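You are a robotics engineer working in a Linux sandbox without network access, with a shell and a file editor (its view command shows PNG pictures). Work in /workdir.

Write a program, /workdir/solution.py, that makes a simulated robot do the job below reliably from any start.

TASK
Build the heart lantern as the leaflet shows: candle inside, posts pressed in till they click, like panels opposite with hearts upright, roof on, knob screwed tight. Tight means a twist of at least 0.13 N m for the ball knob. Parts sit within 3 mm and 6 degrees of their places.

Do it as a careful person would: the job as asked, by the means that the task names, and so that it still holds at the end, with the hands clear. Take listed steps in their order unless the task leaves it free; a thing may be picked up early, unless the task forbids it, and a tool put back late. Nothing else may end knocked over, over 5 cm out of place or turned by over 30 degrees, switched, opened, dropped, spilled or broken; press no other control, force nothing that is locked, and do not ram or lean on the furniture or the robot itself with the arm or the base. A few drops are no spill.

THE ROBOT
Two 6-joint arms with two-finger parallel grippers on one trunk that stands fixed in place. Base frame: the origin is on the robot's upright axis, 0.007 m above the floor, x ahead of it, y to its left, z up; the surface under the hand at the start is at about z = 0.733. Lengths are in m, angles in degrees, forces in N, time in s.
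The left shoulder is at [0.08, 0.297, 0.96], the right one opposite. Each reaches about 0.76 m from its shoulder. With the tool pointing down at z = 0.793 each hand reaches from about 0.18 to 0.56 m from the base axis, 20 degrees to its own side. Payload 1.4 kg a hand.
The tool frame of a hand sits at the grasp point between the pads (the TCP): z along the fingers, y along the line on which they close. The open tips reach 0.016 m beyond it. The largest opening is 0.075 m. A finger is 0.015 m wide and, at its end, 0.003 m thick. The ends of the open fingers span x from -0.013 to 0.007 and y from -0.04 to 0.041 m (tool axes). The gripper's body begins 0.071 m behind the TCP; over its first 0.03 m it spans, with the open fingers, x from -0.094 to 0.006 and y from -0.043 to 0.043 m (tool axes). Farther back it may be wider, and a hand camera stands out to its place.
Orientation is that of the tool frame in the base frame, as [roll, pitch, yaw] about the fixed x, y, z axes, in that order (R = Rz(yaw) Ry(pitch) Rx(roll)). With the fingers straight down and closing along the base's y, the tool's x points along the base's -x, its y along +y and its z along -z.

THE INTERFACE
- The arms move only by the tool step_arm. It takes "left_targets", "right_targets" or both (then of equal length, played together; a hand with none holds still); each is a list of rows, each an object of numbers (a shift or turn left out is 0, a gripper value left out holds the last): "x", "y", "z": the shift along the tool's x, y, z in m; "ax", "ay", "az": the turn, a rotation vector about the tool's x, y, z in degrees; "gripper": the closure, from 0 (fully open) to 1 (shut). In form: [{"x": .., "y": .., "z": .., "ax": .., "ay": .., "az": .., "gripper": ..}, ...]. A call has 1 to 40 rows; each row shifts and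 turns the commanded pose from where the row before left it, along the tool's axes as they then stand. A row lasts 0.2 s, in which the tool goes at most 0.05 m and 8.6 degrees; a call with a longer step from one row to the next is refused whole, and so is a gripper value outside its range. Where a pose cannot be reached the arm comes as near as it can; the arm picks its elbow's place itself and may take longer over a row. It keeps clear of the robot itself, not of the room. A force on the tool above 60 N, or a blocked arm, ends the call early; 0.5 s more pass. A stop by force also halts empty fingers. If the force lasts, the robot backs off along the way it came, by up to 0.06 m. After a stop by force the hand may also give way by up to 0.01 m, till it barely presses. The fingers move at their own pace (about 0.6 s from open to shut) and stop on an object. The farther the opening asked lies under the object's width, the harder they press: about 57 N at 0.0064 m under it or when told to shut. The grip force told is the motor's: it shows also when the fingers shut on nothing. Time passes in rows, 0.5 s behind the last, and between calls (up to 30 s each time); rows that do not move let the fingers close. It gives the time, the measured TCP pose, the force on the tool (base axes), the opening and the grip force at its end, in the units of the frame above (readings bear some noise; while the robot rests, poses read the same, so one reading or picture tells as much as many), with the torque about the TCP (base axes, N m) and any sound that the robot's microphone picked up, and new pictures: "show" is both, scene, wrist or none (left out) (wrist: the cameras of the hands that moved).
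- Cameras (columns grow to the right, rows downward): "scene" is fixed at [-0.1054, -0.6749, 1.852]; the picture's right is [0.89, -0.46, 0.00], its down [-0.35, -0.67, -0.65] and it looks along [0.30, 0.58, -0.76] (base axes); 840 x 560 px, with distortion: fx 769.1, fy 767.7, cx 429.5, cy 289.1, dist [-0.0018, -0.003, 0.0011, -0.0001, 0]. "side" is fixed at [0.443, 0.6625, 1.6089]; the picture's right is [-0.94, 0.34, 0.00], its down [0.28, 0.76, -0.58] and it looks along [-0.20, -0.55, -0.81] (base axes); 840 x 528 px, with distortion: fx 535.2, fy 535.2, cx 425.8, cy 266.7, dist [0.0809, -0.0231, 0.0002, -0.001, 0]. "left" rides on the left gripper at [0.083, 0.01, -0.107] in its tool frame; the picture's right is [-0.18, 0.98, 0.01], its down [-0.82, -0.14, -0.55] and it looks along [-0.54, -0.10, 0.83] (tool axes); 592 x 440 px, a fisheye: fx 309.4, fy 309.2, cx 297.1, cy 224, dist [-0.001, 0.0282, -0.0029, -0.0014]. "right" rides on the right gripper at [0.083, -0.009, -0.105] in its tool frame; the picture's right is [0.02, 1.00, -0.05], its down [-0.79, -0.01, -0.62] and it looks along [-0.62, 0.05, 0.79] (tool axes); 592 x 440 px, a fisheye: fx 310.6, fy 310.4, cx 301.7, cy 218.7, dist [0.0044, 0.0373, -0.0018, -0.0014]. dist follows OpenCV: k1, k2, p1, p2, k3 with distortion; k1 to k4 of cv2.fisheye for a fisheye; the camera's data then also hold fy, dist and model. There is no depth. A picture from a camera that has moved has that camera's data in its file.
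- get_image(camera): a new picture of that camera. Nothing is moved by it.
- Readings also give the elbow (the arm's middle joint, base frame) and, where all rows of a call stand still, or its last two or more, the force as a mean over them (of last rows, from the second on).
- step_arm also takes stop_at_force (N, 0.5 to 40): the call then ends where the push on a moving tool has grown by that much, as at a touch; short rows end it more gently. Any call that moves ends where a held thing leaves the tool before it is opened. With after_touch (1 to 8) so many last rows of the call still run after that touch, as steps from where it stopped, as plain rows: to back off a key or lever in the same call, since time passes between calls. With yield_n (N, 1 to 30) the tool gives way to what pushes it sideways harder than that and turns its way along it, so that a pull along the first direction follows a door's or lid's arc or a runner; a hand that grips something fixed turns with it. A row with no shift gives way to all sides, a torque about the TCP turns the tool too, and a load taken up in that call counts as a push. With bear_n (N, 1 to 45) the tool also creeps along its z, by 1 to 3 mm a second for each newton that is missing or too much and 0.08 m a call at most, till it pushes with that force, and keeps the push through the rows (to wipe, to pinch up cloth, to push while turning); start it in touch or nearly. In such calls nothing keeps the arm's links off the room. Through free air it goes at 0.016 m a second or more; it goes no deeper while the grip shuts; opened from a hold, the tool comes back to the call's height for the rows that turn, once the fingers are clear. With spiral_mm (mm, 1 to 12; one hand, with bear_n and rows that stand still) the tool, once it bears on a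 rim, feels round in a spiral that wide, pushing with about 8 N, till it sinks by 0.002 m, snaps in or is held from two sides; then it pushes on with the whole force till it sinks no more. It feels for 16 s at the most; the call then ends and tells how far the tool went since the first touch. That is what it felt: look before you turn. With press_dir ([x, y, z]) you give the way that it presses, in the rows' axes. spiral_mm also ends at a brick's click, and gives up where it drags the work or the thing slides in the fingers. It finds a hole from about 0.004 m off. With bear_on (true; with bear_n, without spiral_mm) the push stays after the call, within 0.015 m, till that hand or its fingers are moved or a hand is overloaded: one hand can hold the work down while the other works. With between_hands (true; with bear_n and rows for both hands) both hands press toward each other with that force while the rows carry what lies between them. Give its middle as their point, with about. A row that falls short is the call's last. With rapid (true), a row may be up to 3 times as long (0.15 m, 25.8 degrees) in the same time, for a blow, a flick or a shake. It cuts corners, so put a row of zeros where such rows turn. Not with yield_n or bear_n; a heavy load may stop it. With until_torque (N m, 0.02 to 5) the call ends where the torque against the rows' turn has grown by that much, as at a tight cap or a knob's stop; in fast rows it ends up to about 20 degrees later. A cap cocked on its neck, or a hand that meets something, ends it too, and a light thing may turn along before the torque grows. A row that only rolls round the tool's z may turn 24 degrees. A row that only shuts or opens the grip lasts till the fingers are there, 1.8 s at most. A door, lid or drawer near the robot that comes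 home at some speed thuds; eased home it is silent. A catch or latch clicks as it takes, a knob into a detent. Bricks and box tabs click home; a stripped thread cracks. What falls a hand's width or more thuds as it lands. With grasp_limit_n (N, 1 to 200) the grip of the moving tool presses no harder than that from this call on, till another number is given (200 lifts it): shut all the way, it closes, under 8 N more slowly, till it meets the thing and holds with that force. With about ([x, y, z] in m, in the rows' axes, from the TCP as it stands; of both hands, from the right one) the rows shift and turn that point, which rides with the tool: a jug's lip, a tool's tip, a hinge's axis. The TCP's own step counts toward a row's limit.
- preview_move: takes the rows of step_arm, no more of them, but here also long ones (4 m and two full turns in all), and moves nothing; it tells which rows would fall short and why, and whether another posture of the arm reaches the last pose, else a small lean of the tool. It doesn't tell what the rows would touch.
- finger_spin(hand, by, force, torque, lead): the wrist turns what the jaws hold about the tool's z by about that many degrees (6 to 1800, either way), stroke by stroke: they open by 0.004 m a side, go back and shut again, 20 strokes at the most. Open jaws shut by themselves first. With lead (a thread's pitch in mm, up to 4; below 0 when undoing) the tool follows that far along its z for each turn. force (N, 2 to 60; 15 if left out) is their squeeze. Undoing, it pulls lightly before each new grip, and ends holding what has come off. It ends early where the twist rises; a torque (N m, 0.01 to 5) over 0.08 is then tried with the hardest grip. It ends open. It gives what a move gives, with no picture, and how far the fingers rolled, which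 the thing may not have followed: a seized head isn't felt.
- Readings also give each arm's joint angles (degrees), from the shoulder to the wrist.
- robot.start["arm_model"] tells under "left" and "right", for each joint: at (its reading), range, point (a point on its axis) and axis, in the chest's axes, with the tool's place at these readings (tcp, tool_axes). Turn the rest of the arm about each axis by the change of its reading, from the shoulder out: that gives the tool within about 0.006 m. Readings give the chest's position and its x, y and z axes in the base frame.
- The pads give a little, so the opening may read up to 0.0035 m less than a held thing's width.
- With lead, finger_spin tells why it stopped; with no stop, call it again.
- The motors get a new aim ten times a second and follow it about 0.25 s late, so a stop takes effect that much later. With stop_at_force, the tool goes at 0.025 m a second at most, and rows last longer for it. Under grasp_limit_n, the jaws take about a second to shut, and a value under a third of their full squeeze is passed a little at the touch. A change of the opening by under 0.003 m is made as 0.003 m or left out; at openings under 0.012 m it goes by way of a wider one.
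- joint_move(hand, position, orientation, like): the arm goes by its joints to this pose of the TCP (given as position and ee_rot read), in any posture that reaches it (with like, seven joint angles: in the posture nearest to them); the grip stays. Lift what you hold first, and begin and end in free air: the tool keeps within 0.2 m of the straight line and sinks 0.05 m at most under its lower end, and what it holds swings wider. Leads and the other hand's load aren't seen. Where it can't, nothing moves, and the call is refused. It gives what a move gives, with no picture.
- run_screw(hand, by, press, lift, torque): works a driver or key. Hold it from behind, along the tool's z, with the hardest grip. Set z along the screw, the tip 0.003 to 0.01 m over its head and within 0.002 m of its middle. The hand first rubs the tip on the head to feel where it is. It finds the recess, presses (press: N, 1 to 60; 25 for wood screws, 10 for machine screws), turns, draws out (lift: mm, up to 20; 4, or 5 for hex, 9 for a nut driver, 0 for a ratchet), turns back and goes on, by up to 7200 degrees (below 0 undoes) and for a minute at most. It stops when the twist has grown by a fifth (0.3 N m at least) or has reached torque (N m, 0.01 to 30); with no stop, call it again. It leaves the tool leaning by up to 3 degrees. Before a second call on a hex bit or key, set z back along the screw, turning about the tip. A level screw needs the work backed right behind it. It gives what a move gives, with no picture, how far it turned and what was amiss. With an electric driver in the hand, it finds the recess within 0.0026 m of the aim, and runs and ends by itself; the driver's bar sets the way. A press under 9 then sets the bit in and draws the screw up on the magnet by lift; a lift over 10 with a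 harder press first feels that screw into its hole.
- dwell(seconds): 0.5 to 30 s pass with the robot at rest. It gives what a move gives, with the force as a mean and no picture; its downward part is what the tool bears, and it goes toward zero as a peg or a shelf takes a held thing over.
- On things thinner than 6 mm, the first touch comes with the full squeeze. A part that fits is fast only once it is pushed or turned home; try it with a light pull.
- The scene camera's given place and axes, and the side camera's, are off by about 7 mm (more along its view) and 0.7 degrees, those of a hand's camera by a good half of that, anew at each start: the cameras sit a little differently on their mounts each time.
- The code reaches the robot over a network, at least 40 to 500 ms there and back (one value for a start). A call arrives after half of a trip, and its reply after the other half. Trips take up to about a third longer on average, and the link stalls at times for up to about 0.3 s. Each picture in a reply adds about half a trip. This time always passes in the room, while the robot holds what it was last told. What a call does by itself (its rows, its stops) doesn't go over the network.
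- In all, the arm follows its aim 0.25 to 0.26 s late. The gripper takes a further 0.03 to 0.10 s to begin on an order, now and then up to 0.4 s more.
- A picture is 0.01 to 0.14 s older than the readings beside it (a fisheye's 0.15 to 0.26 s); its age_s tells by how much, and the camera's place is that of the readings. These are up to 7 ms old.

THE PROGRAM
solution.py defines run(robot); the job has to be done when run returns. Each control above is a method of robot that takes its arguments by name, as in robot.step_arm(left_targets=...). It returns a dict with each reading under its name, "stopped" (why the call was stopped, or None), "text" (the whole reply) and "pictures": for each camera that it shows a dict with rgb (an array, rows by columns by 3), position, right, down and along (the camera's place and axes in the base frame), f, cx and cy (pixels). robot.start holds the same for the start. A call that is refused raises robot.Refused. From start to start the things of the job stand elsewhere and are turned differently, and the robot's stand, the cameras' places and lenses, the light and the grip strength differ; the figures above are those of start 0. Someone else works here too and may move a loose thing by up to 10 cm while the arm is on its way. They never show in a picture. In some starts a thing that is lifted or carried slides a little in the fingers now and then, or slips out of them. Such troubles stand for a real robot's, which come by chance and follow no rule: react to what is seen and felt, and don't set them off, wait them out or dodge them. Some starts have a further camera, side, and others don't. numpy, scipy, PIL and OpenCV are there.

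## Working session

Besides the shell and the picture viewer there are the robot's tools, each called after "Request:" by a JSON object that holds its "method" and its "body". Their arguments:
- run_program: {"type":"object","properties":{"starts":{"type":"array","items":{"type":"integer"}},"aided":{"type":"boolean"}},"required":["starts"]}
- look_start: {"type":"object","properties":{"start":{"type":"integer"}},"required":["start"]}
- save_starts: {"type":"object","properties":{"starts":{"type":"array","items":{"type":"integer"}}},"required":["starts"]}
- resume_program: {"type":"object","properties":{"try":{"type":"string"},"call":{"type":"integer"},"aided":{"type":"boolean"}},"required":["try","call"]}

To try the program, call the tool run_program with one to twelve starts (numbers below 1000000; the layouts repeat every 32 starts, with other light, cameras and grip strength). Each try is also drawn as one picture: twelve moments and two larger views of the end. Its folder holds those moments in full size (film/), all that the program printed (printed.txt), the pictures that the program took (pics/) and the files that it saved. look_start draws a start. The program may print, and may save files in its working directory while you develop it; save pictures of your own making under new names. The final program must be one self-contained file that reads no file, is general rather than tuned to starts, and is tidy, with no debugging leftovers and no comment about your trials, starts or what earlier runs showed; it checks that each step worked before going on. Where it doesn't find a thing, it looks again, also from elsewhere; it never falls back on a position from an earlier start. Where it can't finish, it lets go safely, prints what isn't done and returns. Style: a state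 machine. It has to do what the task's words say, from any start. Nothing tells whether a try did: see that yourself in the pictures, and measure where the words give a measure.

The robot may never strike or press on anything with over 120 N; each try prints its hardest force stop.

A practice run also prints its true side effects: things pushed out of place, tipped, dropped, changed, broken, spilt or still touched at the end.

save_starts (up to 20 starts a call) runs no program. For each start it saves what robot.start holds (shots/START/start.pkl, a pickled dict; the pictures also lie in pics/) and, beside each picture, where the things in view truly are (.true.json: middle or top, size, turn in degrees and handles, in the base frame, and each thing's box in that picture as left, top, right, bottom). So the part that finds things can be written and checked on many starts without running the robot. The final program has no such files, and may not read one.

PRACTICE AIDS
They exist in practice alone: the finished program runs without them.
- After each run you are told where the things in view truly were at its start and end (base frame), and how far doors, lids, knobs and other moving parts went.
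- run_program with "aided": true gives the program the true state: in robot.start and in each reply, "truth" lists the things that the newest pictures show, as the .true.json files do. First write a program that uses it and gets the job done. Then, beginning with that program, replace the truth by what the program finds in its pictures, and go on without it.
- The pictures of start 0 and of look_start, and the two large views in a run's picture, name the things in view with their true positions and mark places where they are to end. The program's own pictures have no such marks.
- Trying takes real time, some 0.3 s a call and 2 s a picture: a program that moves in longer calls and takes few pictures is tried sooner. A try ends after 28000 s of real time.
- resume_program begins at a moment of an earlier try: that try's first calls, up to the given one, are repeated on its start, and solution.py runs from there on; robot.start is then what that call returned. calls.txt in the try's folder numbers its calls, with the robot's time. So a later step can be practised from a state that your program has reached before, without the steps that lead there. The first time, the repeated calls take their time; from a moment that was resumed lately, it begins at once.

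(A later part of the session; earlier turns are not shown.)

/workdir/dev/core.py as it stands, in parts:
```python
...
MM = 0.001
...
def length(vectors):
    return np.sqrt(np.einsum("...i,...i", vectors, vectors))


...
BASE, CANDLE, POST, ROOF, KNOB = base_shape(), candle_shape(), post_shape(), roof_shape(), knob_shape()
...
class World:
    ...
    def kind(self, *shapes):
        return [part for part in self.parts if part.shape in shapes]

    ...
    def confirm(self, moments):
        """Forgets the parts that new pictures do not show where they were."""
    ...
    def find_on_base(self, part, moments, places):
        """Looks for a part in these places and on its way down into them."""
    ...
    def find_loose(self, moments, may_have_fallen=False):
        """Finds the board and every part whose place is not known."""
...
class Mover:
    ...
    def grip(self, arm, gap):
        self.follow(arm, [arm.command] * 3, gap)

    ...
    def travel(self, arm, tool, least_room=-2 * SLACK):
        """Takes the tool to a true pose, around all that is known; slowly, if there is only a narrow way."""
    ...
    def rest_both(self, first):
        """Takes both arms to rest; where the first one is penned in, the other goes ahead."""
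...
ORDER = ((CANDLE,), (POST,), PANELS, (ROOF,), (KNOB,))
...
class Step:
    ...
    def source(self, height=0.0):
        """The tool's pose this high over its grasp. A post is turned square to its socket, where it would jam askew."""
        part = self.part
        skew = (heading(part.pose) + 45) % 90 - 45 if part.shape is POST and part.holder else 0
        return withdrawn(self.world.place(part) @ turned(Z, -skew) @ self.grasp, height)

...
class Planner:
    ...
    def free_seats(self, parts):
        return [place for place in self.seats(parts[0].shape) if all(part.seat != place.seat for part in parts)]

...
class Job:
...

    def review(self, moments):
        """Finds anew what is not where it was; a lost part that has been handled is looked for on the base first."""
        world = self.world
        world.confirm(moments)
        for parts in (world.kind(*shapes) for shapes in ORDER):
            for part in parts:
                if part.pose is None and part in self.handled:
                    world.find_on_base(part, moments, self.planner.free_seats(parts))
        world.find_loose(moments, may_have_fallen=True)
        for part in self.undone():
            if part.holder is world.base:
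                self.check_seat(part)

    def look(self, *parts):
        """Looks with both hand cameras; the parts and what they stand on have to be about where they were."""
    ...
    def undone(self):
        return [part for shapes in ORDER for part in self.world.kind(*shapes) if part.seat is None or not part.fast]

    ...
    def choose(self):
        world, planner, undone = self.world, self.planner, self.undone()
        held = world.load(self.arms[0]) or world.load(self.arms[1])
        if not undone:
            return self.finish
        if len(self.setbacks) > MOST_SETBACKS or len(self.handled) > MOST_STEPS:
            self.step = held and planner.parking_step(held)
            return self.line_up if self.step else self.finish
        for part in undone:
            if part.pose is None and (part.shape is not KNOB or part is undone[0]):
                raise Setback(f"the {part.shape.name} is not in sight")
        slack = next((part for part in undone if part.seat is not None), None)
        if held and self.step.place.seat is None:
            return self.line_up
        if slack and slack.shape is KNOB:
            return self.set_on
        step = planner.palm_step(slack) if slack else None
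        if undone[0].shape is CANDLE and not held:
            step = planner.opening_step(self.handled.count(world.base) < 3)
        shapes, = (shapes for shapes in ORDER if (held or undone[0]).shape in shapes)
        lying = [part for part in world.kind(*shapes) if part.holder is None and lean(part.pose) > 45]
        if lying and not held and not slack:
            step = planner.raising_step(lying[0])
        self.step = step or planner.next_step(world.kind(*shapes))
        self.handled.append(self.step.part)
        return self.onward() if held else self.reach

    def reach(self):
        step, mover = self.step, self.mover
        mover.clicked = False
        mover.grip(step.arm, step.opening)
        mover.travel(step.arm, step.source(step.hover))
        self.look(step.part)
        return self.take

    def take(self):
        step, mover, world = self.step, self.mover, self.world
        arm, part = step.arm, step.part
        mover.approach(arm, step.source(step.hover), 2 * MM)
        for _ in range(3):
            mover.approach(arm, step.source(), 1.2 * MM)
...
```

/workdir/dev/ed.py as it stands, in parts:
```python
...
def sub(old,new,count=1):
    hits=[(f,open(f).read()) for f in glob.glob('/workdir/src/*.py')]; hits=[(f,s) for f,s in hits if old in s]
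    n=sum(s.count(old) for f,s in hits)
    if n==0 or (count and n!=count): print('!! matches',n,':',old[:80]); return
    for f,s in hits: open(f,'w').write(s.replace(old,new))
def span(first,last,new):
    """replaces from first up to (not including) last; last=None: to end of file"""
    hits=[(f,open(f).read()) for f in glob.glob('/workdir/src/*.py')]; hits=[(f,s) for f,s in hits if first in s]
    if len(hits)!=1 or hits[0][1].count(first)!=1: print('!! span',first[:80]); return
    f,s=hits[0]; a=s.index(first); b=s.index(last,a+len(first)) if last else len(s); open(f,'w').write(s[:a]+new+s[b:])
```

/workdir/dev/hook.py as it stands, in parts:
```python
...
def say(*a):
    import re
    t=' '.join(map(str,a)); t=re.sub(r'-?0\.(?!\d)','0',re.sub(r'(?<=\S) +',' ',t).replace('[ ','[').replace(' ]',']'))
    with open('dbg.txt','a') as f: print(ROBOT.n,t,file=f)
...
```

```bash
cd /workdir && cat src/60_motion.py; cat src/00_head.py; cat dev/ed.py; cat dev/lint.py; cat build.py
```

```text
# ---------------------------------------------------------------- moving

TRAVEL_ROOM = 0.02
AMPLE_ROOM = 0.03
ARM_TO_ARM = 0.04
SLACK = 3 * MM  # by about this much the balls that stand for an arm are bigger than the arm
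# Joint swings (degrees) that shake an arm out of its friction.
SHAKE = np.array([0.6, 1.0, 1.0, 0.9, 0.7, 1.0])
MOST_LAG = 21  # degrees; an arm with a joint this far behind its command counts as blocked
LIGHT_TOUCH = 2.5  # N


def clearance(centres, radii, boxes):
    """For each set of balls, how far it keeps from the boxes, up to AMPLE_ROOM."""
    points, radii = centres.reshape(-1, 3), np.tile(radii, len(centres))
    low, high = np.array(points.T - radii - AMPLE_ROOM, order="C"), np.array(points.T + radii + AMPLE_ROOM, order="C")
    room = np.full(len(points), AMPLE_ROOM)
    for box in boxes:
        middle, reach = box.frame[:3, 3:], np.abs(box.frame[:3, :3]) @ box.half[:, None] + box.pad
        near = np.flatnonzero(((high > middle - reach) & (low < middle + reach)).all(0))
        if len(near):
            room[near] = np.minimum(room[near], box.distance(points[near]) - radii[near])
    return room.reshape(centres.shape[:2]).min(1, initial=AMPLE_ROOM)


def withdrawn(tool, height):
    """The tool drawn up by this height; where it reaches under the edge of the robot's platform, it backs out too."""
    fingers, place = tool[..., :3, 2], tool[..., :3, 3]
    under = (fingers[..., :1] < -0.1) * np.clip(np.minimum(0.235 - place[..., :1], 0.86 - place[..., 2:]) / 0.025, 0, 1)
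    return pose(np.asarray(height)[..., None] * (Z - under * fingers * (1, 1, 0))) @ tool


class Mover:
    """Drives the arms around what the World knows of."""

    def __init__(self, robot, world):
        self.robot, self.world = robot, world
        self.clicked = False  # whether a catch was heard since the present step began
        self.shunned = []  # tool poses that have not served

    def call(self, name, **arguments):
        try:
            reply = getattr(self.robot, name)(**arguments)
        except self.robot.Refused as refusal:
            raise Setback(f"{name} was refused: {refusal}") from refusal
        for arm in self.world.arms:
            arm.read(reply)
        self.clicked |= "snap" in reply["text"]
        return reply

    def follow(self, arm, commands, gap=None):
        """Leads the arm through these commanded poses; tells whether they were all within its reach."""
        rows, reached, here = [], [], arm.command
        for command in commands:
            start, step = here, offset(here, command)
            count = int(max(length(step[:3]) / 0.035, length(step[3:]) / (7.5 * DEG))) + 1
            for k in range(1, count + 1):
                local = offset(pose(), inverse(here) @ nudged(start, step * k / count))
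                shift, turn = local[:3].round(4), (local[3:] / DEG).round(1)
                rows.append(dict(zip(("x", "y", "z", "ax", "ay", "az"), np.r_[shift, turn].tolist())))
                here = here @ pose(shift, turn * DEG)
                reached.append(here)
        if gap is not None:
            rows[0]["gripper"] = float(np.clip(1 - gap / FULL_GAP, 0, 1))
        for first in range(0, len(rows), 40):
            reply = self.call("step_arm", **{arm.name + "_targets": rows[first:first + 40]})
            if reply["stopped"] or "out of reach" in reply["text"]:
                self.slacken()
                if reply["stopped"]:
                    raise Setback(f"the {arm.name} arm was stopped: {reply['stopped']}")
                say('REACH', [l for l in reply['text'].split('\n') if 'out of reach' in l])
                return False
            arm.command = reached[first:first + 40][-1]
        return True

    def slacken(self):
        """Makes the arms' readings their commands, after a move that left them at unknown ones."""
        for arm in self.world.arms:
            arm.command = arm.reading
        for arm in self.world.arms:
            self.call("joint_move", hand=arm.name, position=arm.command[:3, 3].tolist(),
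                      orientation=Rotation.from_matrix(arm.command[:3, :3]).as_euler("xyz", degrees=True).tolist(),
                      like=np.insert(arm.angles, 2, 0).tolist())

    def grip(self, arm, gap):
        self.follow(arm, [arm.command] * 3, gap)

    def snapshot(self, *arms):
        self.call("dwell", seconds=0.5)
        pictures = [Picture(arm, self.robot.get_image(camera=arm.name)["pictures"][arm.name]["rgb"]) for arm in arms]
        return Moment(self.world.arms, pictures)

    def obstacles(self, but=()):
        """Everything in the way but the arms, what they hold, and the given parts."""
        world = self.world
        boxes = [PLATFORM, Box(pose(), (0.1, -1, 0.5), (1.2, 1, world.level)), *world.fences]
        for part in world.known():
            if part.holder not in world.arms and part not in but:
                boxes += world.part_boxes(part, world.place(part))
        return boxes

    def unknown(self):
        """Where unseen parts may stand, as long as the table is not surveyed."""
        return [] if self.world.surveyed else [Box(pose(), (0.17, -0.7, 0.5), (0.9, 0.7, self.world.level + 0.155))]

    def other(self, arm):
        return self.world.arms[arm is self.world.arms[0]]

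    def arm_boxes(self, arm, angles):
        """An arm in this posture, with what it holds, as an obstacle to the other one."""
        tool = arm.true_pose(angles, self.world.errors[arm])
        boxes = arm.boxes(angles, tool, arm.gap, ARM_TO_ARM)
        for part in self.world.known():
            if part.holder is arm:
                boxes += self.world.part_boxes(part, tool @ part.pose)
        return boxes

    def bulk(self, arm):
        """Balls that fill the hand and what it holds."""
        balls, part, size = arm.hand_balls(arm.gap), self.world.load(arm), self.world.scale * MM
        if part:
            edges = part.shape.edges[::2]
            balls = np.r_[balls, np.c_[carry(part.pose, edges[:, :3] * size), edges[:, 12] * size]]
        return balls

    def room(self, arm, angles, balls, boxes, tools=None):
        """For each posture, how far the arm and the balls on its hand keep from the boxes.

        The robot keeps its arms off its own body by their readings, so that counts too.
        """
        if tools is None:
            tools = arm.true_pose(angles, self.world.errors[arm])
        centres = np.concatenate([carry(tools, balls[:, :3]), arm.link_centres(angles)[:, 3:]], 1)
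        return np.minimum(clearance(centres, np.r_[balls[:, 3], LINK_RADII[3:]], boxes),
                          clearance(carry(arm.forward(angles), balls[:, :3]), balls[:, 3], TORSO))

    def route(self, arm, goal, narrow):
        """Postures that lead from the present one to the goal through free air, or None.

        The room asked for grows with the distance from a tight end; on a narrow route it does so later and less.
        """
        other, (delay, enough) = self.other(arm), (25, 0.6 * TRAVEL_ROOM) if narrow else (2, TRAVEL_ROOM)
        balls, ends = self.bulk(arm), np.array([arm.solve(arm.command)[0], goal])
        groups = [(boxes, self.room(arm, ends, balls, boxes))
                  for boxes in (self.obstacles() + self.arm_boxes(other, other.angles), self.unknown()) if boxes]

        def free(postures):
            gain = np.maximum(length(postures[:, None] - ends) * 0.8 - delay, -5) * MM
            return np.all([self.room(arm, postures, balls, boxes) > np.minimum((end_room + gain).min(1), enough)
                           for boxes, end_room in groups], 0)

        def between(first, second):
            return np.linspace(first, second, int(length(second - first) / 2.5) + 2)

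        if free(between(*ends)).all():
            return ends
        nodes = np.linspace(*ends, 900) + RANDOM.standard_normal((900, 6)) * RANDOM.uniform(4, 35, (900, 1))
        above = arm.solve(raised(arm.forward(ends)[:, None], np.arange(0.02, 0.17, 0.02)).reshape(-1, 4, 4))[0]
        nodes = np.clip(np.r_[above, RANDOM.permutation(nodes)], arm.limits[:, 0] + 3, arm.limits[:, 1] - 3)
        nodes = nodes[(np.abs(arm.solve(arm.forward(nodes))[0] - nodes).max(1) < 1) & (nodes[:, 2] > 18)
                      & (lean(arm.forward(nodes)) > 110)]
        nodes = np.r_[ends, nodes[free(nodes)][:120]]
        costs = length(nodes[:, None] - nodes) + 5
        checked = set()
        for _ in range(300):
            following = dijkstra(costs, indices=1, return_predecessors=True)[1]
            if following[0] < 0:
                break
            path = [0]
            while path[-1] != 1:
                path.append(following[path[-1]])
            for a, b in set(itertools.pairwise(path)) - checked:
                if not free(between(nodes[a], nodes[b])).all():
                    costs[a, b] = costs[b, a] = 0
                    break
                checked.add((a, b))
            else:
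                return nodes[path]
        say("NOWAY", arm.name, narrow)
        return None

    def travel(self, arm, tool, least_room=-2 * SLACK):
        """Takes the tool to a true pose, around all that is known; slowly, if there is only a narrow way."""
        arm.play = np.zeros(6)
        command = self.world.command_for(arm, self.world.reading_for(arm, tool))
        goal = np.clip(arm.solve(command)[0], arm.limits[:, 0] + 1, arm.limits[:, 1] - 1)
        if self.room(arm, goal[None], self.bulk(arm), self.obstacles()) < least_room:
            raise NoWay(f"the {arm.name} arm has no room where it is to go")
        for narrow in (False, False, least_room < 0):
            route, commands = self.route(arm, goal, narrow), []
            for first, second in itertools.pairwise(() if route is None else route):
                postures = np.linspace(first, second, int(length(second - first) / (2 if narrow else 5)) + 2)[1:]
                commands += [*arm.forward(postures), arm.forward(second)]
            if commands and self.follow(arm, commands):
                return
        self.shunned.append(tool)
        raise NoWay(f"the {arm.name} arm finds no free way")

    def rest(self, arm):
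        """Takes the arm up and out to its own side."""
        lift = 0.06 if self.world.load(arm) else 0
        self.travel(arm, arm.stance(0.26 + lift, 0.42, 1.02 + lift, 30, 15 + 200 * lift, 0))

    def rest_both(self, first):
        """Takes both arms to rest; where the first one is penned in, the other goes ahead."""
        try:
            self.rest(first)
        except NoWay:
            first = self.other(first)
            self.rest(first)
        self.rest(self.other(first))

    def lift(self, arm, height):
        """Moves the tool up from where it is."""
        readings = withdrawn(arm.reading, np.linspace(0, height, int(height / 0.005) + 2))
        self.follow(arm, self.world.command_for(arm, readings))

    def rise(self, arm):
        """Moves the tool up till it has room all round, or as far as the arm goes."""
        heights, part = np.arange(0, 0.3, 0.01), self.world.load(arm)
        angles, margins = arm.solve(withdrawn(arm.reading, heights))
        count = np.cumprod(margins[1:] > 3).sum() + 1
        clear = self.room(arm, angles[:count], self.bulk(arm), self.obstacles() + self.unknown()) >= TRAVEL_ROOM
        height = heights[clear.argmax() if clear.any() else count - 1]
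        if height and part and part.shape in RACKS:
            self.slide(part, raised(self.world.place(part), height))
        elif height:
            self.lift(arm, height)

    def sink(self, arm):
        """Moves what the arm holds, if anything, straight down till it is about to touch."""
        readings = raised(arm.reading, -np.arange(0, 0.4, 3 * MM))
        angles, margins = arm.solve(readings)
        free = (margins > 0) & (self.room(arm, angles, self.bulk(arm), self.obstacles()) > 0)
        if self.world.load(arm):
            self.follow(arm, self.world.command_for(arm, readings[:np.cumprod(free).sum() + 1]))

    def let_go(self, arm):
        """Opens the fingers a little more and takes the hand up."""
        self.grip(arm, arm.gap + 0.012)
        if self.world.load(arm):
            self.world.load(arm).forget()
        self.rise(arm)

    def bearable(self, arm, reading, force, boxes=()):
        """Whether the command for pressing down with this force stays within the joints' limits and off the robot."""
        commands = self.world.command_for(arm, reading, force)
        angles, margins = arm.solve(commands)
        return ((margins > 0) & (np.abs(angles - arm.solve(reading)[0]).max(-1) < MOST_LAG)
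                & (self.room(arm, angles, arm.hand_balls(0.02), boxes, commands) > 6 * MM))

    def shake_along(self, arm, commands, sizes, tip=(0, 0, 0)):
        """Follows the commands with all joints swinging to and fro, so that none stays stuck in its friction.

        The swings are matched so that the tip (tool axes) hardly moves.
        """
        angles = arm.solve(commands)[0]
        swings = grid(*[(1, -1)] * 6) * SHAKE
        tips = (arm.forward(angles[0] + np.r_[swings, np.zeros((1, 6))]) @ pose(tip))[:, :3, 3]
        swing = swings[length(tips[:-1] - tips[-1]).argmin()] * RANDOM.choice((1, -1))
        beats = np.multiply.outer(sizes * (-1) ** np.arange(len(commands)), swing)
        shaken = commands @ inverse(arm.forward(angles)) @ arm.forward(angles + beats)
        return self.follow(arm, [*shaken, commands[-1]])

    def approach(self, arm, tool, tolerance, tip=(0, 0, 0)):
        """Goes straight to a true pose nearby, and shakes the arm till its tip has settled there."""
        wanted, at_tip = self.world.reading_for(arm, tool), pose(tip)
        command = self.world.command_for(arm, wanted)
        way = offset(arm.command, command)
        shares = np.linspace(0, 1, int(length(way[:3]) / 0.008) + 2)[1:, None]
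        if not self.follow(arm, nudged(arm.command, shares * way)):
            self.shunned.append(tool)
            raise Setback(f"the {arm.name} arm fell short of its aim")
        for attempt in range(5):
            miss = offset(arm.reading @ at_tip, wanted @ at_tip)
            if length(miss * (1, 1, 0.5, 0.04, 0.04, 0.04)) < tolerance * (1 + 0.2 * attempt):
                return
            self.shake_along(arm, np.array([command] * 14), np.linspace(1.6, 0.3, 14), tip)
        say('   approach', mmdeg(offset(arm.reading @ at_tip, wanted @ at_tip)).round(1))

    def slide(self, part, frame, force=0.0):
        """Slides a held part straight up or down to a pose, and bears on it there with the force."""
        arm, tool = part.holder, frame @ inverse(part.pose)
        height = (self.world.hand(arm) - tool)[2, 3]
        way = self.world.reading_for(arm, raised(tool, np.linspace(height, 0, int(abs(height) / 0.005) + 6)))
        commands = self.world.command_for(arm, way)
        if force:
            commands = np.r_[commands, self.world.command_for(arm, way[-1], np.linspace(0, force, 7)[1:])]
        self.shake_along(arm, commands, 0.8, part.pose[:3, 3])

    def vantages(self, arm, points, postures):
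        """Tool poses, the best first, from which the arm's camera sees the points, clear of the other arm's postures.

        They look at the side of the other hand, whose own camera sees what it holds edge on.
        """
        other, count = self.other(arm), 4000
        tools = (pointing(RANDOM.uniform(-150, 150, count), RANDOM.uniform(5, 70, count))
                 @ turned(Z, RANDOM.uniform(-70, 70, count)))
        sights = (unit(RANDOM.uniform((-0.45, -0.5, 1), (0.45, -0.15, 1), (count, 3)))
                  * RANDOM.uniform(0.2, 0.5, (count, 1)))
        middle = points.mean(0)
        tools = pose(middle - carry(tools @ arm.mount, sights[:, None])[:, 0]) @ tools
        angles, margins = arm.solve(tools)
        rays = unit(middle - (tools @ arm.mount)[:, :3, 3])
        edgewise = 1 - np.abs(rays @ other.forward(postures[-1])[:3, 1])
        merits = (-length(sights) / 0.12 - 3.5 * edgewise ** 3 - 6 * (rays[:, 2] + 0.55) ** 2
                  - length(angles - arm.angles) / 300)
        last = self.arm_boxes(other, postures[-1])
        boxes = self.obstacles() + [box for posture in (other.angles, *postures)
                                    for box in self.arm_boxes(other, posture)]
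        order = np.argsort(-merits)
        order = order[margins[order] > 7]
        order = order[self.room(arm, angles[order], arm.hand_balls(arm.gap), boxes, tools[order]) >= AMPLE_ROOM][:40]
        blockers = self.obstacles() + last
        for k in order:
            camera = tools[k] @ arm.mount
            local, sight = carry(inverse(camera), points), points - camera[:3, 3]
            depth = free_depth(blockers + arm.boxes(angles[k], tools[k], arm.gap), camera[:3, 3], unit(sight))
            merits[k] += 4 * np.mean(arm.lens.shows(local, arm.lens.pixels(local)) & (depth > length(sight) - 0.012))
        return tools[order[np.argsort(-merits[order])]]

    def watch(self, arm, points, tools):
        """Brings the other arm's camera, if it can, to where it sees the points while this arm works in these poses."""
        watcher = self.other(arm)
        for tool in self.vantages(watcher, points, arm.solve(tools)[0])[:12:2]:
            with contextlib.suppress(NoWay):
                return self.travel(watcher, tool, 0)
        return None
"""Builds the heart lantern: candle, four posts, four panels, roof and ball knob.

The hand cameras survey the table. Edge models of the parts are fitted to their
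pictures, which also measures how far the soft arms lie from their readings.
A state machine (class Job) then fetches each part, lines it up by sight, puts
it in by feel and looks whether it sits before it goes on to the next.

Lengths are in m, joint angles in degrees and rotation vectors in radians.
A pose is a 4 x 4 matrix; most functions also take stacks of poses.
"""
import contextlib
import copy
import itertools

import cv2
import numpy as np
from scipy.linalg import block_diag
from scipy.sparse.csgraph import dijkstra
from scipy.spatial.transform import Rotation

MM = 0.001
DEG = np.pi / 180
X, Y, Z = np.eye(3)
RANDOM = np.random.default_rng(0)


class Setback(Exception):
    """A step did not work; the text says what was seen or felt."""


class NoWay(Setback):
    """An arm cannot get somewhere through free air."""
import glob
def sub(old,new,count=1):
    hits=[(f,open(f).read()) for f in glob.glob('/workdir/src/*.py')]; hits=[(f,s) for f,s in hits if old in s]
    n=sum(s.count(old) for f,s in hits)
    if n==0 or (count and n!=count): print('!! matches',n,':',old[:80]); return
    for f,s in hits: open(f,'w').write(s.replace(old,new))
def span(first,last,new):
    """replaces from first up to (not including) last; last=None: to end of file"""
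    hits=[(f,open(f).read()) for f in glob.glob('/workdir/src/*.py')]; hits=[(f,s) for f,s in hits if first in s]
    if len(hits)!=1 or hits[0][1].count(first)!=1: print('!! span',first[:80]); return
    f,s=hits[0]; a=s.index(first); b=s.index(last,a+len(first)) if last else len(s); open(f,'w').write(s[:a]+new+s[b:])
import ast,re,builtins,collections,symtable
src=open('/workdir/solution.py').read(); t=ast.parse(src)
names=collections.Counter(re.findall(r'[A-Za-z_]\w*',re.sub(r'""".*?"""|#.*?\n','\n',src,flags=re.S)))
print('once:',[n.name for n in ast.walk(t) if isinstance(n,(ast.FunctionDef,ast.ClassDef)) and names[n.name]==1])
glob=set()
for n in t.body:
    for m in ast.walk(n) if isinstance(n,ast.Assign) else ():
        if isinstance(m,ast.Name) and isinstance(m.ctx,ast.Store): glob.add(m.id)
print('unused globals:',[g for g in glob if names[g]==1])
st={m.attr for m in ast.walk(t) if isinstance(m,ast.Attribute) and isinstance(m.ctx,ast.Store)}
ld={m.attr for m in ast.walk(t) if isinstance(m,ast.Attribute) and isinstance(m.ctx,ast.Load)}
print('attrs never read:',st-ld)
for f in ast.walk(t):
    if isinstance(f,ast.FunctionDef):
        S={m.id for m in ast.walk(f) if isinstance(m,ast.Name) and isinstance(m.ctx,ast.Store)}|{a.arg for a in f.args.args}|({f.args.kwarg.arg} if f.args.kwarg else set())
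        L={m.id for m in ast.walk(f) if isinstance(m,ast.Name) and isinstance(m.ctx,ast.Load)}
        if S-L-{'_'}: print('unused in',f.name,S-L-{'_'})
top=symtable.symtable(src,'s','exec'); G={s.get_name() for s in top.get_symbols() if s.is_assigned() or s.is_imported() or s.is_namespace()}
def walk(tb):
    for s in tb.get_symbols():
        if s.is_global() and s.is_referenced() and s.get_name() not in G and not hasattr(builtins,s.get_name()): print('UNDEFINED',tb.get_name(),s.get_name())
    for c in tb.get_children(): walk(c)
walk(top)
print('long:',[(i+1,len(l)) for i,l in enumerate(src.split('\n')) if len(l)>120])
import glob,sys,re,ast
s='\n\n'.join(open(f).read() for f in sorted(glob.glob('/workdir/src/*.py')))
open('/workdir/dev/core.py','w').write(s+"\n"+open('/workdir/dev/hook.py').read())
if sys.argv[1:]==['clean']:
    dbg=re.compile(r'^\s*((.* and )?say(_twist)?\(|part\.score = |self\.hits = |picture\.aligned = |self\.force = )')
    s=''.join(l for l in s.splitlines(True) if not dbg.match(l))
    ast.parse(s); assert not re.search(r'\bsay[(_]|mmdeg|ROBOT\b|\.score\b|\.hits\b|TWISTS',s)
    open('/workdir/solution.py','w').write(s)
elif sys.argv[1:]!=['core']: open('/workdir/solution.py','w').write(s+"\n"+open('/workdir/dev/hook.py').read()+''.join('\n'+open(f).read() for f in sys.argv[1:]))
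```

```bash
cd /workdir && cat > /tmp/e.py <<'EOF'
from ed import *
span('''    def review(self, moments):''','''        world.find_loose(moments, may_have_fallen=True)''','''    def find_handled(self, moments):
        """Looks for lost parts that have been handled in their free places on the base."""
        for parts in (self.world.kind(*shapes) for shapes in ORDER):
            for part in parts:
                if part.pose is None and part in self.handled and self.world.base.pose is not None:
                    self.world.find_on_base(part, moments, self.planner.free_seats(parts))

    def review(self, moments):
        """Finds anew what is not where it was, beginning with what was lost on the base and may hide other parts."""
        world = self.world
        self.find_handled(moments)
        world.confirm(moments)
        self.find_handled(moments)
''')
sub('''        if undone[0].shape is CANDLE and not held:''','''        if undone[0].shape is CANDLE and undone[0] not in self.handled and not held:''')
sub('''    def reach(self):
        step, mover = self.step, self.mover
        mover.clicked = False
        mover.grip(step.arm, step.opening)
        mover.travel(step.arm, step.source(step.hover))
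        self.look(step.part)
        return self.take
''','''    def reach(self):
        """Takes the hand over the part. For one that is seen well off where it was, the step is chosen anew."""
        step, mover = self.step, self.mover
        aim, mover.clicked = step.source(step.hover), False
        mover.grip(step.arm, step.opening)
        mover.travel(step.arm, aim)
        self.look(step.part)
        say('   off', round(length((step.source(step.hover) - aim)[:3, 3]) / MM, 1))
        if length((step.source(step.hover) - aim)[:3, 3]) < 12 * MM:
            return self.take
        mover.rest_both(step.arm)
        return self.choose
''')
EOF
PYTHONPATH=dev python3 /tmp/e.py; grep -n "align" src/*.py; cat dev/hook.py; cat dev/x.py; ls; cat dev/brief.py
```

```text
src/50_world.py:204:    def align(self, moment):
src/50_world.py:224:            picture.aligned = scores.max(), length(plays[0])
src/50_world.py:270:        self.align(moment)
src/50_world.py:339:            self.align(moment)
# ======== development only
import pickle, os, time, io, traceback
cv2.setNumThreads(1)
np.set_printoptions(precision=2,suppress=True,linewidth=200)
_G=globals()
class _P(pickle.Pickler):
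    def persistent_id(s,o):
        if isinstance(o,Rec): return 'ROBOT'
        if isinstance(o,Shape) or (isinstance(o,type) and o.__module__==Job.__module__ and _G.get(o.__name__) is o):
            return [k for k,v in _G.items() if v is o][0]
class _U(pickle.Unpickler):
    def persistent_load(s,k): return _G.get(k)
def dump(o,f):
    with open(f,'wb') as h: _P(h).dump(o)
def load(f): return _U(open(f,'rb')).load()
def say(*a):
    import re
    t=' '.join(map(str,a)); t=re.sub(r'-?0\.(?!\d)','0',re.sub(r'(?<=\S) +',' ',t).replace('[ ','[').replace(' ]',']'))
    with open('dbg.txt','a') as f: print(ROBOT.n,t,file=f)
class Rec:
    def __init__(s,robot):
        s.r=robot; s.start=robot.start; s.Refused=robot.Refused; s.n=0; s.f=open('log.pkl','wb'); s.truth=robot.start.get('truth'); s.keep('start',{},s.start)
    def keep(s,name,k,r):
        pickle.dump((name,k,{**r,'pictures':{c:{a:b for a,b in p.items() if a!='rgb'} for c,p in r.get('pictures',{}).items()}}),s.f); s.f.flush()
    def __getattr__(s,name):
        def f(**k):
            s.n+=1
            try: r=getattr(s.r,name)(**k)
            except s.Refused as e: say('REFUSED',name,e); s.keep(name,k,{}); raise
            s.keep(name,k,r); s.last=r
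            if r.get('truth'): s.truth=r['truth']
            if r['stopped']: say('STOP',r['stopped'])
            for l in r['text'].split('\n'):
                if 'sound' in l or 'heard' in l or 'microph' in l: say('SOUND',l)
            return r
        return f
def overlay(world,moment,picture,z=2):
    cam=world.hand(picture.arm,moment)@picture.arm.mount; boxes=world.blockers(moment)
    im=cv2.resize(picture.rgb[:,:,::-1],None,fx=z,fy=z,interpolation=cv2.INTER_CUBIC)
    for part in world.known():
        P,D,ok=outline(part.shape.edges,world.scale,inverse(cam)@world.place(part,moment)); uv=picture.lens.pixels(P)
        ok=ok&picture.lens.shows(P,uv)&(free_depth(boxes,cam[:3,3],rotate(cam,unit(P)))>length(P)-2*MM)
        for p in uv[ok]: cv2.circle(im,tuple((((p+.5)*z-.5)*16).astype(int)),12,(0,255,255) if part.holder else (0,255,0),-1,cv2.LINE_AA,4)
    return im
def mmdeg(v): return np.r_[v[:3]/MM,v[3:]/DEG].round(2)
_run=run
def run(robot):
    _G['ROBOT']=Rec(robot)
    try: _G['_run'](ROBOT)
    except Exception: say(traceback.format_exc()); print(traceback.format_exc()[-600:])
_update=World.update
def _upd(self,moment,watched):
    old={p:p.pose for p in watched}
    r=_update(self,moment,watched); os.makedirs('dbg',exist_ok=True)
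    if 'ROBOT' in _G:
        cv2.imwrite(f'dbg/{ROBOT.n:03d}.jpg',np.hstack([overlay(self,moment,p) for p in moment.pictures]),[1,88])
        say('  look',*[f"{p.shape.name} {np.array(p.score)} {mmdeg(offset(old[p],p.pose)).round(1)}" for p in watched],'al',*[np.array(getattr(p,'aligned',())) for p in moment.pictures],'MISSING' if r else '')
        odd=[(p.shape.name,len(h),round(np.mean(h),2)) for p,h in self.hits.items() if len(h)>40 and np.mean(h)<.3 and p not in watched]
        if odd: say('  odd',odd)
    return r
World.update=_upd
def drive(job,state):
    while state:
        job.state=state.__name__; os.makedirs('st',exist_ok=True); dump(job,f'st/{ROBOT.n:03d}_{state.__name__}.pkl'); say('STATE',state.__name__)
        try: state=state()
        except Setback as e:
            say('SETBACK',e); print('Setback',e); job.setbacks.append(str(e)); state=job.recover if len(job.setbacks)<=MOST_SETBACKS+3 else job.finish
def resume(f):
    job=load(f); ROBOT.n=int(os.path.basename(f).split('_')[0]); return job
TWISTS=[]
def say_twist(v=None):
    TWISTS.clear() if v is None else TWISTS.append(f'{v*100:.0f}')
def _run(robot):
    job=Job(robot); drive(job,job.survey)
build.py
dbg
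dev
pics
plotlay.py
runs
sheet.py
shots
solution.py
src
start0
t1.py
t10.py
t11.py
t12.py
t13.py
t14.py
t15.py
t16.py
t17.py
t18.py
t19.py
t2.py
t20.py
t21.py
t22.py
t23.py
t24.py
t3.py
t30.py
t31.py
t32.py
t4.py
t40.py
t41.py
t42.py
t43.py
t44.py
t45.py
t46.py
t47.py
t5.py
t50.py
t51.py
t52.py
t53.py
t6.py
t7.py
t8.py
t9.py
truth.py
v
import sys,glob,re
for d in sorted(glob.glob(f'/workdir/runs/{sys.argv[1]}*'),key=lambda d:int(d.split('start')[-1])):
    out=[]; L=open(d+'/dbg.txt').read().split('\n'); tw=[l for l in L if ' twist ' in l]
    for l in L:
        w=l.split()
        if len(w)<2: continue
        if w[1]=='PLAN': out.append(f"|{w[0]}:{w[-7][:4]}{w[-6][0].upper()}{w[-2]}"+('relay' if w[-4]=='None' else '')+(f'({w[-1]})' if float(w[-1])<-.8 else ''))
        elif w[1]=='PECK': out.append('.')
        elif w[1]=='pressed': out.append(f"{w[2]}{'' if w[3]=='True' else 'N'} ")
        elif w[1]=='SITS':
            v=[abs(float(x)) for x in re.findall(r'-?[\d.]+',l.split('SITS')[1])]
            if max(v[:3])>2 or max(v[3:5])>2.5: out.append(' '+l.split(None,1)[1])
        elif w[1]=='SURVEY' and len(l)>22: out.append(' '+l)
        elif w[1]=='SOUND' and 'snap' in l: pass
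        elif w[1].isupper() and w[1] not in('STATE','SURVEY','PROSPECTS') or 'MISSING' in l: out.append(' <'+l[:int(sys.argv[2]) if sys.argv[2:] else 130]+'>')
        elif not w[0].isdigit() and ('Error' in w[0] or 'Setback' in w[0] or 'NoWay' in w[0]): out.append(' <<'+l[:150]+'>>')
    kn=[l.split('roof')[1] for l in L if 'knob on roof' in l]
    print(d.split('/')[-1],''.join(out),*( [f'x{len(tw)}',tw[-1].split('twist')[1],kn[0],kn[-1]] if tw else []))
```

```bash
cd /workdir && python3 build.py clean && python3 dev/lint.py && python3 build.py dev/x_drop.py
```

```text
once: ['run']
unused globals: []
attrs never read: set()
long: []
```

Request:
{"method": "run_program", "body": {"starts": [3018,3022,3023,3024]}}

```text
start 3018: the program ran to its end; ended at 1250 s after 620 calls; force stops 0; side effects: none; picture: runs/045_start3018/film.png
truly, at the start (base frame, m): lantern base middle [0.44, 0.276, 0.754], turned 152.0 degrees; flameless candle middle [0.302, 0.093, 0.778], turned 121.0 degrees; lantern panel middle [0.367, 0.485, 0.802], turned -59.0 degrees; lantern panel middle [0.417, 0.534, 0.802], turned -53.0 degrees; lantern panel middle [0.294, 0.441, 0.802], turned 127.0 degrees; lantern panel middle [0.335, 0.472, 0.802], turned 127.0 degrees; lantern roof middle [0.436, -0.106, 0.773], turned -114.0 degrees; lantern post middle [0.498, 0.054, 0.809], turned 125.0 degrees; lantern post middle [0.535, 0.012, 0.809], turned 44.0 degrees; lantern post middle [0.572, -0.03, 0.809], turned -133.0 degrees; lantern post middle [0.609, -0.072, 0.809], turned -55.0 degrees; ball knob middle [0.426, 0.121, 0.752], turned 75.0 degrees; lantern project board middle [0.398, 0.225, 0.735], turned -77.0 degrees; panel rack middle [0.355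, 0.488, 0.752], turned -143.0 degrees; pink t-shirt middle [0.628, -0.6, 0.759], its own corners (two of the hem, then the upper outer ends) [[0.562, -0.596, 0.732], [0.609, -0.675, 0.732], [0.645, -0.695, 0.732], [0.567, -0.529, 0.732]], the middle of its top edge [0.73, -0.599, 0.733], 20% lying open
truly, at the end (base frame, m): lantern base middle [0.438, 0.276, 0.754], turned 152.0 degrees; flameless candle middle [0.437, 0.276, 0.8], turned -179.0 degrees; lantern panel middle [0.367, 0.485, 0.802], turned -59.0 degrees; lantern panel middle [0.417, 0.534, 0.802], turned -53.0 degrees; lantern panel middle [0.294, 0.441, 0.802], turned 127.0 degrees; lantern panel middle [0.335, 0.472, 0.802], turned 127.0 degrees; lantern roof middle [0.436, -0.106, 0.773], turned -114.0 degrees; lantern post middle [0.418, 0.339, 0.812], turned -28.0 degrees; lantern post middle [0.501, 0.296, 0.812], turned 63.0 degrees; lantern post middle [0.457, 0.213, 0.812], turned -118.0 degrees; lantern post middle [0.375, 0.257, 0.812], turned -27.0 degrees; ball knob middle [0.426, 0.121, 0.752], turned 75.0 degrees; panel rack middle [0.355, 0.488, 0.752], turned -143.0 degrees; lantern project board middle [0.398, 0.225, 0.735], turned -77.0 degrees
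Setback injected drop
Setback injected drop
Setback injected drop

start 3022: the program ran to its end; ended at 2099 s after 1053 calls; force stops 0; side effects: lantern knob on the floor; lantern knob does not stay where it was left; picture: runs/045_start3022/film.png
truly, at the start (base frame, m): lantern base middle [0.432, -0.072, 0.756], turned -168.0 degrees; flameless candle middle [0.357, 0.172, 0.781], turned 111.0 degrees; lantern panel middle [0.531, 0.201, 0.806], turned 58.0 degrees; lantern panel middle [0.471, 0.244, 0.806], turned 56.0 degrees; lantern panel middle [0.405, 0.275, 0.806], turned 57.0 degrees; lantern panel middle [0.425, 0.266, 0.806], turned 58.0 degrees; lantern roof middle [0.335, -0.307, 0.776], turned 167.0 degrees; lantern post middle [0.53, -0.318, 0.815], turned -98.0 degrees; lantern post middle [0.538, -0.259, 0.815], turned 166.0 degrees; lantern post middle [0.547, -0.2, 0.815], turned -98.0 degrees; lantern post middle [0.555, -0.141, 0.815], turned 166.0 degrees; ball knob middle [0.522, -0.389, 0.754], turned -6.0 degrees; panel rack middle [0.462, 0.245, 0.754], turned 148.0 degrees; post rack middle [0.543, -0.23, 0.751], turned 82.0 degrees; lantern project board middle [0.437, -0.008, 0.736], turned -90.0 degrees
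truly, at the end (base frame, m): 
Setback injected drop
Setback injected drop
Setback the knob is not in sight
Setback the knob is not in sight
Setback the knob is not in sight
Setback the knob is not in sight
Setback the knob is not in sight

start 3023: the program ran to its end; ended at 2001 s after 1162 calls; force stops 0; side effects: none; picture: runs/045_start3023/film.png
truly, at the start (base frame, m): lantern base middle [0.305, 0.092, 0.774], turned -107.0 degrees; flameless candle middle [0.238, 0.276, 0.799], turned 165.0 degrees; lantern panel middle [0.367, 0.218, 0.825], turned 10.0 degrees; lantern panel middle [0.358, 0.272, 0.825], turned 10.0 degrees; lantern panel middle [0.339, 0.381, 0.825], turned 10.0 degrees; lantern panel middle [0.348, 0.327, 0.825], turned 10.0 degrees; lantern roof middle [0.366, -0.232, 0.794], turned -62.0 degrees; lantern post middle [0.581, -0.234, 0.833], turned -173.0 degrees; lantern post middle [0.57, -0.175, 0.833], turned 107.0 degrees; lantern post middle [0.559, -0.116, 0.833], turned -79.0 degrees; lantern post middle [0.548, -0.057, 0.833], turned 7.0 degrees; ball knob middle [0.449, 0.068, 0.772], turned -90.0 degrees; panel rack middle [0.353, 0.3, 0.772], turned 100.0 degrees; lantern project board middle [0.39, 0.052, 0.754], turned -76.0 degrees; post rack middle [0.564, -0.145, 0.769], turned 101.0 degrees; lantern leaflet middle [0.728, 0.025, 0.878], turned -85.0 degrees
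truly, at the end (base frame, m): lantern base middle [0.306, 0.093, 0.774], turned -108.0 degrees; flameless candle middle [0.306, 0.093, 0.823], turned -59.0 degrees; lantern panel middle [0.322, 0.141, 0.841], turned -18.0 degrees; lantern panel middle [0.354, 0.079, 0.841], turned -108.0 degrees; lantern panel middle [0.259, 0.108, 0.841], turned -108.0 degrees; lantern panel middle [0.291, 0.046, 0.841], turned -18.0 degrees; lantern roof middle [0.306, 0.093, 0.928], turned -19.0 degrees; lantern post middle [0.274, 0.156, 0.836], turned -108.0 degrees; lantern post middle [0.338, 0.03, 0.836], turned 71.0 degrees; lantern post middle [0.369, 0.125, 0.836], turned -19.0 degrees; lantern post middle [0.243, 0.061, 0.836], turned -17.0 degrees; ball knob middle [0.306, 0.093, 0.968], turned -109.0 degrees; panel rack middle [0.353, 0.3, 0.772], turned 100.0 degrees
Setback injected drop
Setback the right arm was stopped: stopped in row 7 (right hand): the held thing left the tool; the commanded pose is now the measured one
Setback injected drop

start 3024: the program ran to its end; ended at 2387 s after 1383 calls; force stops 0; side effects: none; picture: runs/045_start3024/film.png
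truly, at the start (base frame, m): lantern base middle [0.445, 0.034, 0.773], turned -156.0 degrees; flameless candle middle [0.301, -0.034, 0.798], turned 109.0 degrees; lantern panel middle [0.361, 0.24, 0.823], turned -86.0 degrees; lantern panel middle [0.446, 0.242, 0.823], turned 97.0 degrees; lantern panel middle [0.521, 0.25, 0.823], turned -86.0 degrees; lantern panel middle [0.414, 0.243, 0.823], turned 94.0 degrees; lantern roof middle [0.422, -0.311, 0.793], turned -46.0 degrees; lantern post middle [0.616, -0.332, 0.831], turned -75.0 degrees; lantern post middle [0.608, -0.274, 0.831], turned 7.0 degrees; lantern post middle [0.599, -0.216, 0.831], turned -178.0 degrees; lantern post middle [0.59, -0.158, 0.831], turned 8.0 degrees; ball knob middle [0.558, 0.036, 0.771], turned -99.0 degrees; lantern project board middle [0.439, -0.002, 0.754], turned -80.0 degrees; post rack middle [0.603, -0.245, 0.768], turned 99.0 degrees; panel rack middle [0.441, 0.245, 0.772], turned -176.0 degrees
truly, at the end (base frame, m): lantern base middle [0.402, 0.066, 0.773], turned 179.0 degrees; flameless candle middle [0.403, 0.067, 0.821], turned 109.0 degrees; lantern panel middle [0.402, 0.116, 0.838], turned -1.0 degrees; lantern panel middle [0.353, 0.067, 0.838], turned 89.0 degrees; lantern panel middle [0.452, 0.066, 0.838], turned -91.0 degrees; lantern panel middle [0.401, 0.018, 0.838], turned 179.0 degrees; lantern roof middle [0.402, 0.066, 0.924], turned -92.0 degrees; lantern post middle [0.452, 0.114, 0.834], turned -1.0 degrees; lantern post middle [0.451, 0.017, 0.834], turned -1.0 degrees; lantern post middle [0.353, 0.018, 0.834], turned 179.0 degrees; lantern post middle [0.354, 0.115, 0.834], turned 90.0 degrees; ball knob middle [0.402, 0.066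, 0.963], turned 28.0 degrees; panel rack middle [0.441, 0.245, 0.772], turned -176.0 degrees
Setback injected drop
Setback the roof is not where it was
Setback injected drop
```

```bash
cd /workdir && python3 build.py clean && python3 dev/lint.py && python3 dev/brief.py 045 90 | cut -c1-2600; for d in runs/045*; do grep " off " $d/dbg.txt | awk '{printf "%s ", $3}'; echo; done
```

```text
once: ['run']
unused globals: []
attrs never read: set()
long: []
045_start3018  54 SURVEY 0.942 [('pink panel', np.float64(0.47))]|54:candL15 <69 INJECT candle 4 13 [378.88 132.26 785.95]> <73 SETBACK injected drop> <73 DROPPED candle 0.0> <130 ONBASE 0.11> <130 CONFIRM ba94 po72 po71 po69 po72 pi79 gr68 pi76 gr83 ro73 kn88 po75 pa40> <130 ONBASE 0.11> 130 SURVEY 0.942 [('pink panel', np.float64(0.47))]|130:candL15.|166:postL20 <182 INJECT post 17 25 [540.58 354.52 822.13]> <186 SETBACK injected drop> <186 DROPPED post 0.0> <243 ONBASE 0.15> <243 CONFIRM ba84 ca*88 po69 po63 po75 pi83 gr73 pi75 gr79 ro74 kn96 po75 pa79> <243 ONBASE 0.15> 243 SURVEY 0.942 [('pink panel', np.float64(0.47))] <243 RAISING post left [0.31 0.04 0.75] lean 90 tilt 90 -2.95 -4.73> <278 RAISING post left [0.5 0.05 0.75] lean 0 tilt 55 -1.81 -1.81>.|315:postL20.18 |359:postL45.21N |404:palmL524 |432:postL30 <448 INJECT post 8 14 [544.67 196.16 789.01]> <452 SETBACK injected drop> <452 DROPPED post 0.0> <509 ONBASE 0.21> <509 CONFIRM ba80 ca*82 po*69 po*79 po69 pi80 gr78 pi75 gr78 ro72 kn99 po84 pa79> <509 ONBASE 0.19> 509 SURVEY 0.941 [('pink panel', np.float64(0.47))]|509:postR50.15 |550:postL15.18N |592:palmL521  <620 REACHED>
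045_start3022 |54:candL25.|90:postR25..15N |135:palmR2036 |168:postR15.21N |211:palmR530 |242:postR15.21N |284:palmR530 |315:postR15.21N |358:palmR536 |390:paneR55(-1.47).|440:paneL45(-1.42).|483:paneL50.|527:paneL35.|571:roofR15 <587 INJECT roof 20 30 [489.29 -231.87 931.2]> <589 SOUND heard: thud> <591 SETBACK injected drop> <592 DROPPED roof 0.0> <647 ONBASE 0.1> <647 CONFIRM ba81 ca*100 po*84 po*74 po*78 po*79 pi*80 gr*81 pi*80 gr*75 kn85 po76 pa95> <647 ONBASE 0.1>|647:roofR15.|682:knobR30 <713 HOLE [0 0 1.] [-0.02 0.09 1.] 5.0 1.07>|713:knobR30 <713 INJECT knob 18 38 [449.27 -7.91 1035.09]> <715 SOUND heard: thud, thud> <716 SOUND heard: thud, thud> <717 SETBACK injected drop> <718 DROPPED knob 0.0> <773 ONBASE 0.06> <773 CONFIRM ba81 ca*100 po*87 po*76 po*82 po*82 pi*97 gr*96 pi*88 gr*100 ro*76 po99 pa93> <773 ONBASE 0.06> 773 SURVEY 0.993 [('knob', np.float64(0.13))] <773 SETBACK the knob is not in sight> <829 ONBASE 0.06> <829 CONFIRM ba82 ca*100 po*84 po*78 po*77 po*84 pi*97 gr*98 pi*85 gr*100 ro*76 po98 pa92> <829 ONBASE 0.06> 829 SURVEY 0.993 [('knob', np.float64(0.12))] <829 SETBACK the knob is not in sight> <885 ONBASE 0.07> <885 CONFIRM ba82 ca*100 po*83 po*76 po*82 po*79 pi*95 gr*97 pi*91 gr*100 ro*79 po98 pa89> <885 ONBASE 0.08> 885 SURVEY 0.994 [('knob', np.float64(0.11))] <885 SETBACK the knob is not in sight> <941 ONBASE 0.07> <941 CONFIRM ba82 ca*100 po*84 po*73 po*78 po*84 pi*97 gr*95 pi*88 gr*100 ro*79 po98 pa94> <941 ONBASE 0.07> 941 SURVEY 0.994 [('knob', np.float64(0.12))] <941 SETBACK the knob is not in sight> <997 ONBASE 0.06> <997 CONFIRM ba81 ca*100 po*84 po*77 po*80 po*82 pi*96 gr*96 pi*88 gr*100 ro*77 po99 pa93> <997 ONBASE 0.06> 997 SURVEY 0.994 [('knob', np.float64(0.18))] <997 SETBACK the knob is not in sight> <1053 ONBASE 0.08> <1053 CONFIRM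 ba81 ca*100 po*84 po*71 po*82 po*83 pi*97 gr*95 pi*85 gr*100 ro*76 po99 pa94> <1053 ONBASE 0.08> 1053 SURVEY 0.994 [('knob', np.float64(0.12))] <1053 REACHED>
045_start3023  54 SURVEY 0.996 [('post', np.float64(0.48)), ('post', np.float64(0.48)), ('post', np.float64(0.45))]|54:candL25.|90:postR25.12 |129:postR30.9 |167:postR25.9 |207:postR30.9 |246:paneL25.|290:paneL15.|333:paneL15.|377:paneL35.|420:roofR20 <436 INJECT roof 12 24 [452.03 -69.92 924.42]> <438 SOUND heard: thud> <440 SETBACK injected drop> <441 DROPPED roof 0.0> <496 ONBASE 0.11> <496 CONFIRM ba84 ca*89 po*83 po*81 po*84 po*84 pi*88 gr*82 pi*87 gr*82 kn94 po84 pa89> <496 ONBASE 0.11>|496:roofR20 <513 STOP stopped in row 7 (right hand): the held thing left the tool; the commanded pose i> <515 SETBACK the right arm was stopped: stopped in row 7 (right hand): the held thing left > <516 DROPPED roof 0.0> <572 ONBASE 0.11> <572 CONFIRM ba85 ca*93 po*85 po*82 po*84 po*81 pi*88 gr*84 pi*82 gr*86 kn83 po90 pa86> <572 ONBASE 0.11>|572:roofR20.|612:knobL15 <644 HOLE [0 0 1.] [0 0 1.] 0.0 1.31>|644:knobL15 <644 INJECT knob 11 24 [416.79 0.78 1041.77]> <646 SOUND heard: thud> <648 SETBACK injected drop> <648 DROPPED knob 0.0> <704 ONBASE 0.07> <704 CONFIRM ba83 ca*100 po*87 po*78 po*76 po*80 pi*96 gr*100 pi*81 gr*95 ro*79 po98 pa90> <704 ONBASE 0.06>|704:knobL30 <735 HOLE [0 0 1.] [0 0.52 -0.85] 149.0 0.27> <735 RIGHTING left [0.34 -0.11] tilt 30 35 [-0.79 -0.6 0.1] -2.91> <754 RIGHTING right [0.35 -0.11] tilt 45 35 [0.03 0.08 1.] -0.35> <784 HOLE [0.03 0.99 0.1] [0.12 0.98 0.13] 83.0 1.41> <784 RIGHTING right [0.37 -0.12] tilt 45 30 [0.12 0.13 0.98] -0.46>|802:knobL20 <832 HOLE [0 0 1.] [-0.03 0.02 1.] 2.0 1.41>|832:knobL20. <852 STROKE 0 135 10.0 -0.1273764167427338> <1162 FINISH 0> x14  5 5 9 23 21 27 29 38  [0.26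 -0.18 5.57] base 71.9  [0.03 0.13 0.81] base 72.0
045_start3024 |91:candL15.|128:postR30.18 |171:postR30 <190 NOWAY left False> <190 NOWAY left False>.12  <211 NOWAY left False>|213:postR30.12 |254:postR45.18 |302:paneL25.|347:paneL20.|391:paneL40.|435:paneL30.|480:roofR35 <496 INJECT roof 19 34 [506.11 -100.23 943.89]> <498 SOUND heard: thud> <500 SETBACK injected drop> <501 DROPPED roof 0.0> <556 ONBASE 0.12> <556 CONFIRM ba83 ca*96 po*84 po*80 po*79 po*80 pi*75 gr*85 pi*82 gr*82 kn96 po86 pa93> <556 ONBASE 0.12>|556:roofR35 <561   look roof [0.27 0.39 0.42 12.] [-24.8 -3.7 -12.5 -1.7 34.9 16.2] al [0.8 0.24] [0.53> <561 SETBACK the roof is not where it was> <618 CONFIRM ba83 ca*99 po*87 po*81 po*75 po*78 pi*72 gr*81 pi*89 gr*81 ro27 kn94 po99 pa94> <618 ONBASE 0.11>|618:roofR35.|657:knobL40 <688 HOLE [0 0 1.] [0.05 -0.1 0.99] 7.0 1.4>|688:knobL40 <688 INJECT knob 23 25 [414.18 67.36 979.26]> <690 SOUND heard: thud> <692 SETBACK injected drop> <692 DROPPED knob 0.0> <748 ONBASE 0.06> <748 CONFIRM ba83 ca*100 po*84 po*76 po*77 po*87 pi*100 gr*98 pi*93 gr*97 ro*77 po99 pa93> <748 ONBASE 0.06>|748:knobR35 <778 HOLE [0 0 1.] [0.74 -0.32 -0.59] 126.0 1.61> <778 RIGHTING right [0.35 -0.1] tilt 35 50 [0.54 0.76 -0.37] -3.85> <797 RIGHTING right [0.35 -0.09] tilt 25 50 [-0.43 0.68 0.6] -1.93> <828 HOLE [0.87 -0.33 -0.37] [0.91 -0.41 -0.08] 95.0 0.06> <828 RIGHTING right [0.35 -0.09] tilt 25 50 [-0.48 0.43 0.76] -1.46> <846 RIGHTING right [0.36 -0.1] tilt 30 10 [0.01 -0.03 1.] -0.16> <876 HOLE [0.62 -0.2 0.76] [0.72 -0.02 0.69] 46.0 0.96> <876 RIGHTING right [0.36 -0.1] tilt 30 15 [0.01 0.17 0.99] -0.42>|895:knobL40 <927 HOLE [0 0 1.] [0.04 0.05 1.] 4.0 1.41>|927:knobL40. <947 STROKE 0 90 20.0 -0.2137811592383145> <1383 FINISH 0> x25  6 7 7 6 8 8 8 8 15 11 15 17 15 21 23 30 39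  [-0.09 0.27 7.01] base -0.0  [-0.15 -0.27 0.81] base -1.0
0.6 0.6 0.4 0.2 0.8 0.4 0.7 0.3 0.3 0.4 0.9 0.2 
0.5 0.7 0.1 0.7 0.2 0.3 0.3 0.2 0.4 0.4 2.8 1.4 0.9 0.3 5.1 0.5 
0.4 1.9 0.5 1.7 0.4 0.3 1.0 0.7 0.6 1.3 0.5 0.7 0.2 0.5 1.1 0.4 
0.2 0.8 0.4 0.4 0.6 0.9 0.3 0.8 0.8 0.3 0.4 0.3 0.5 0.6 2.5 0.3 0.1 
```

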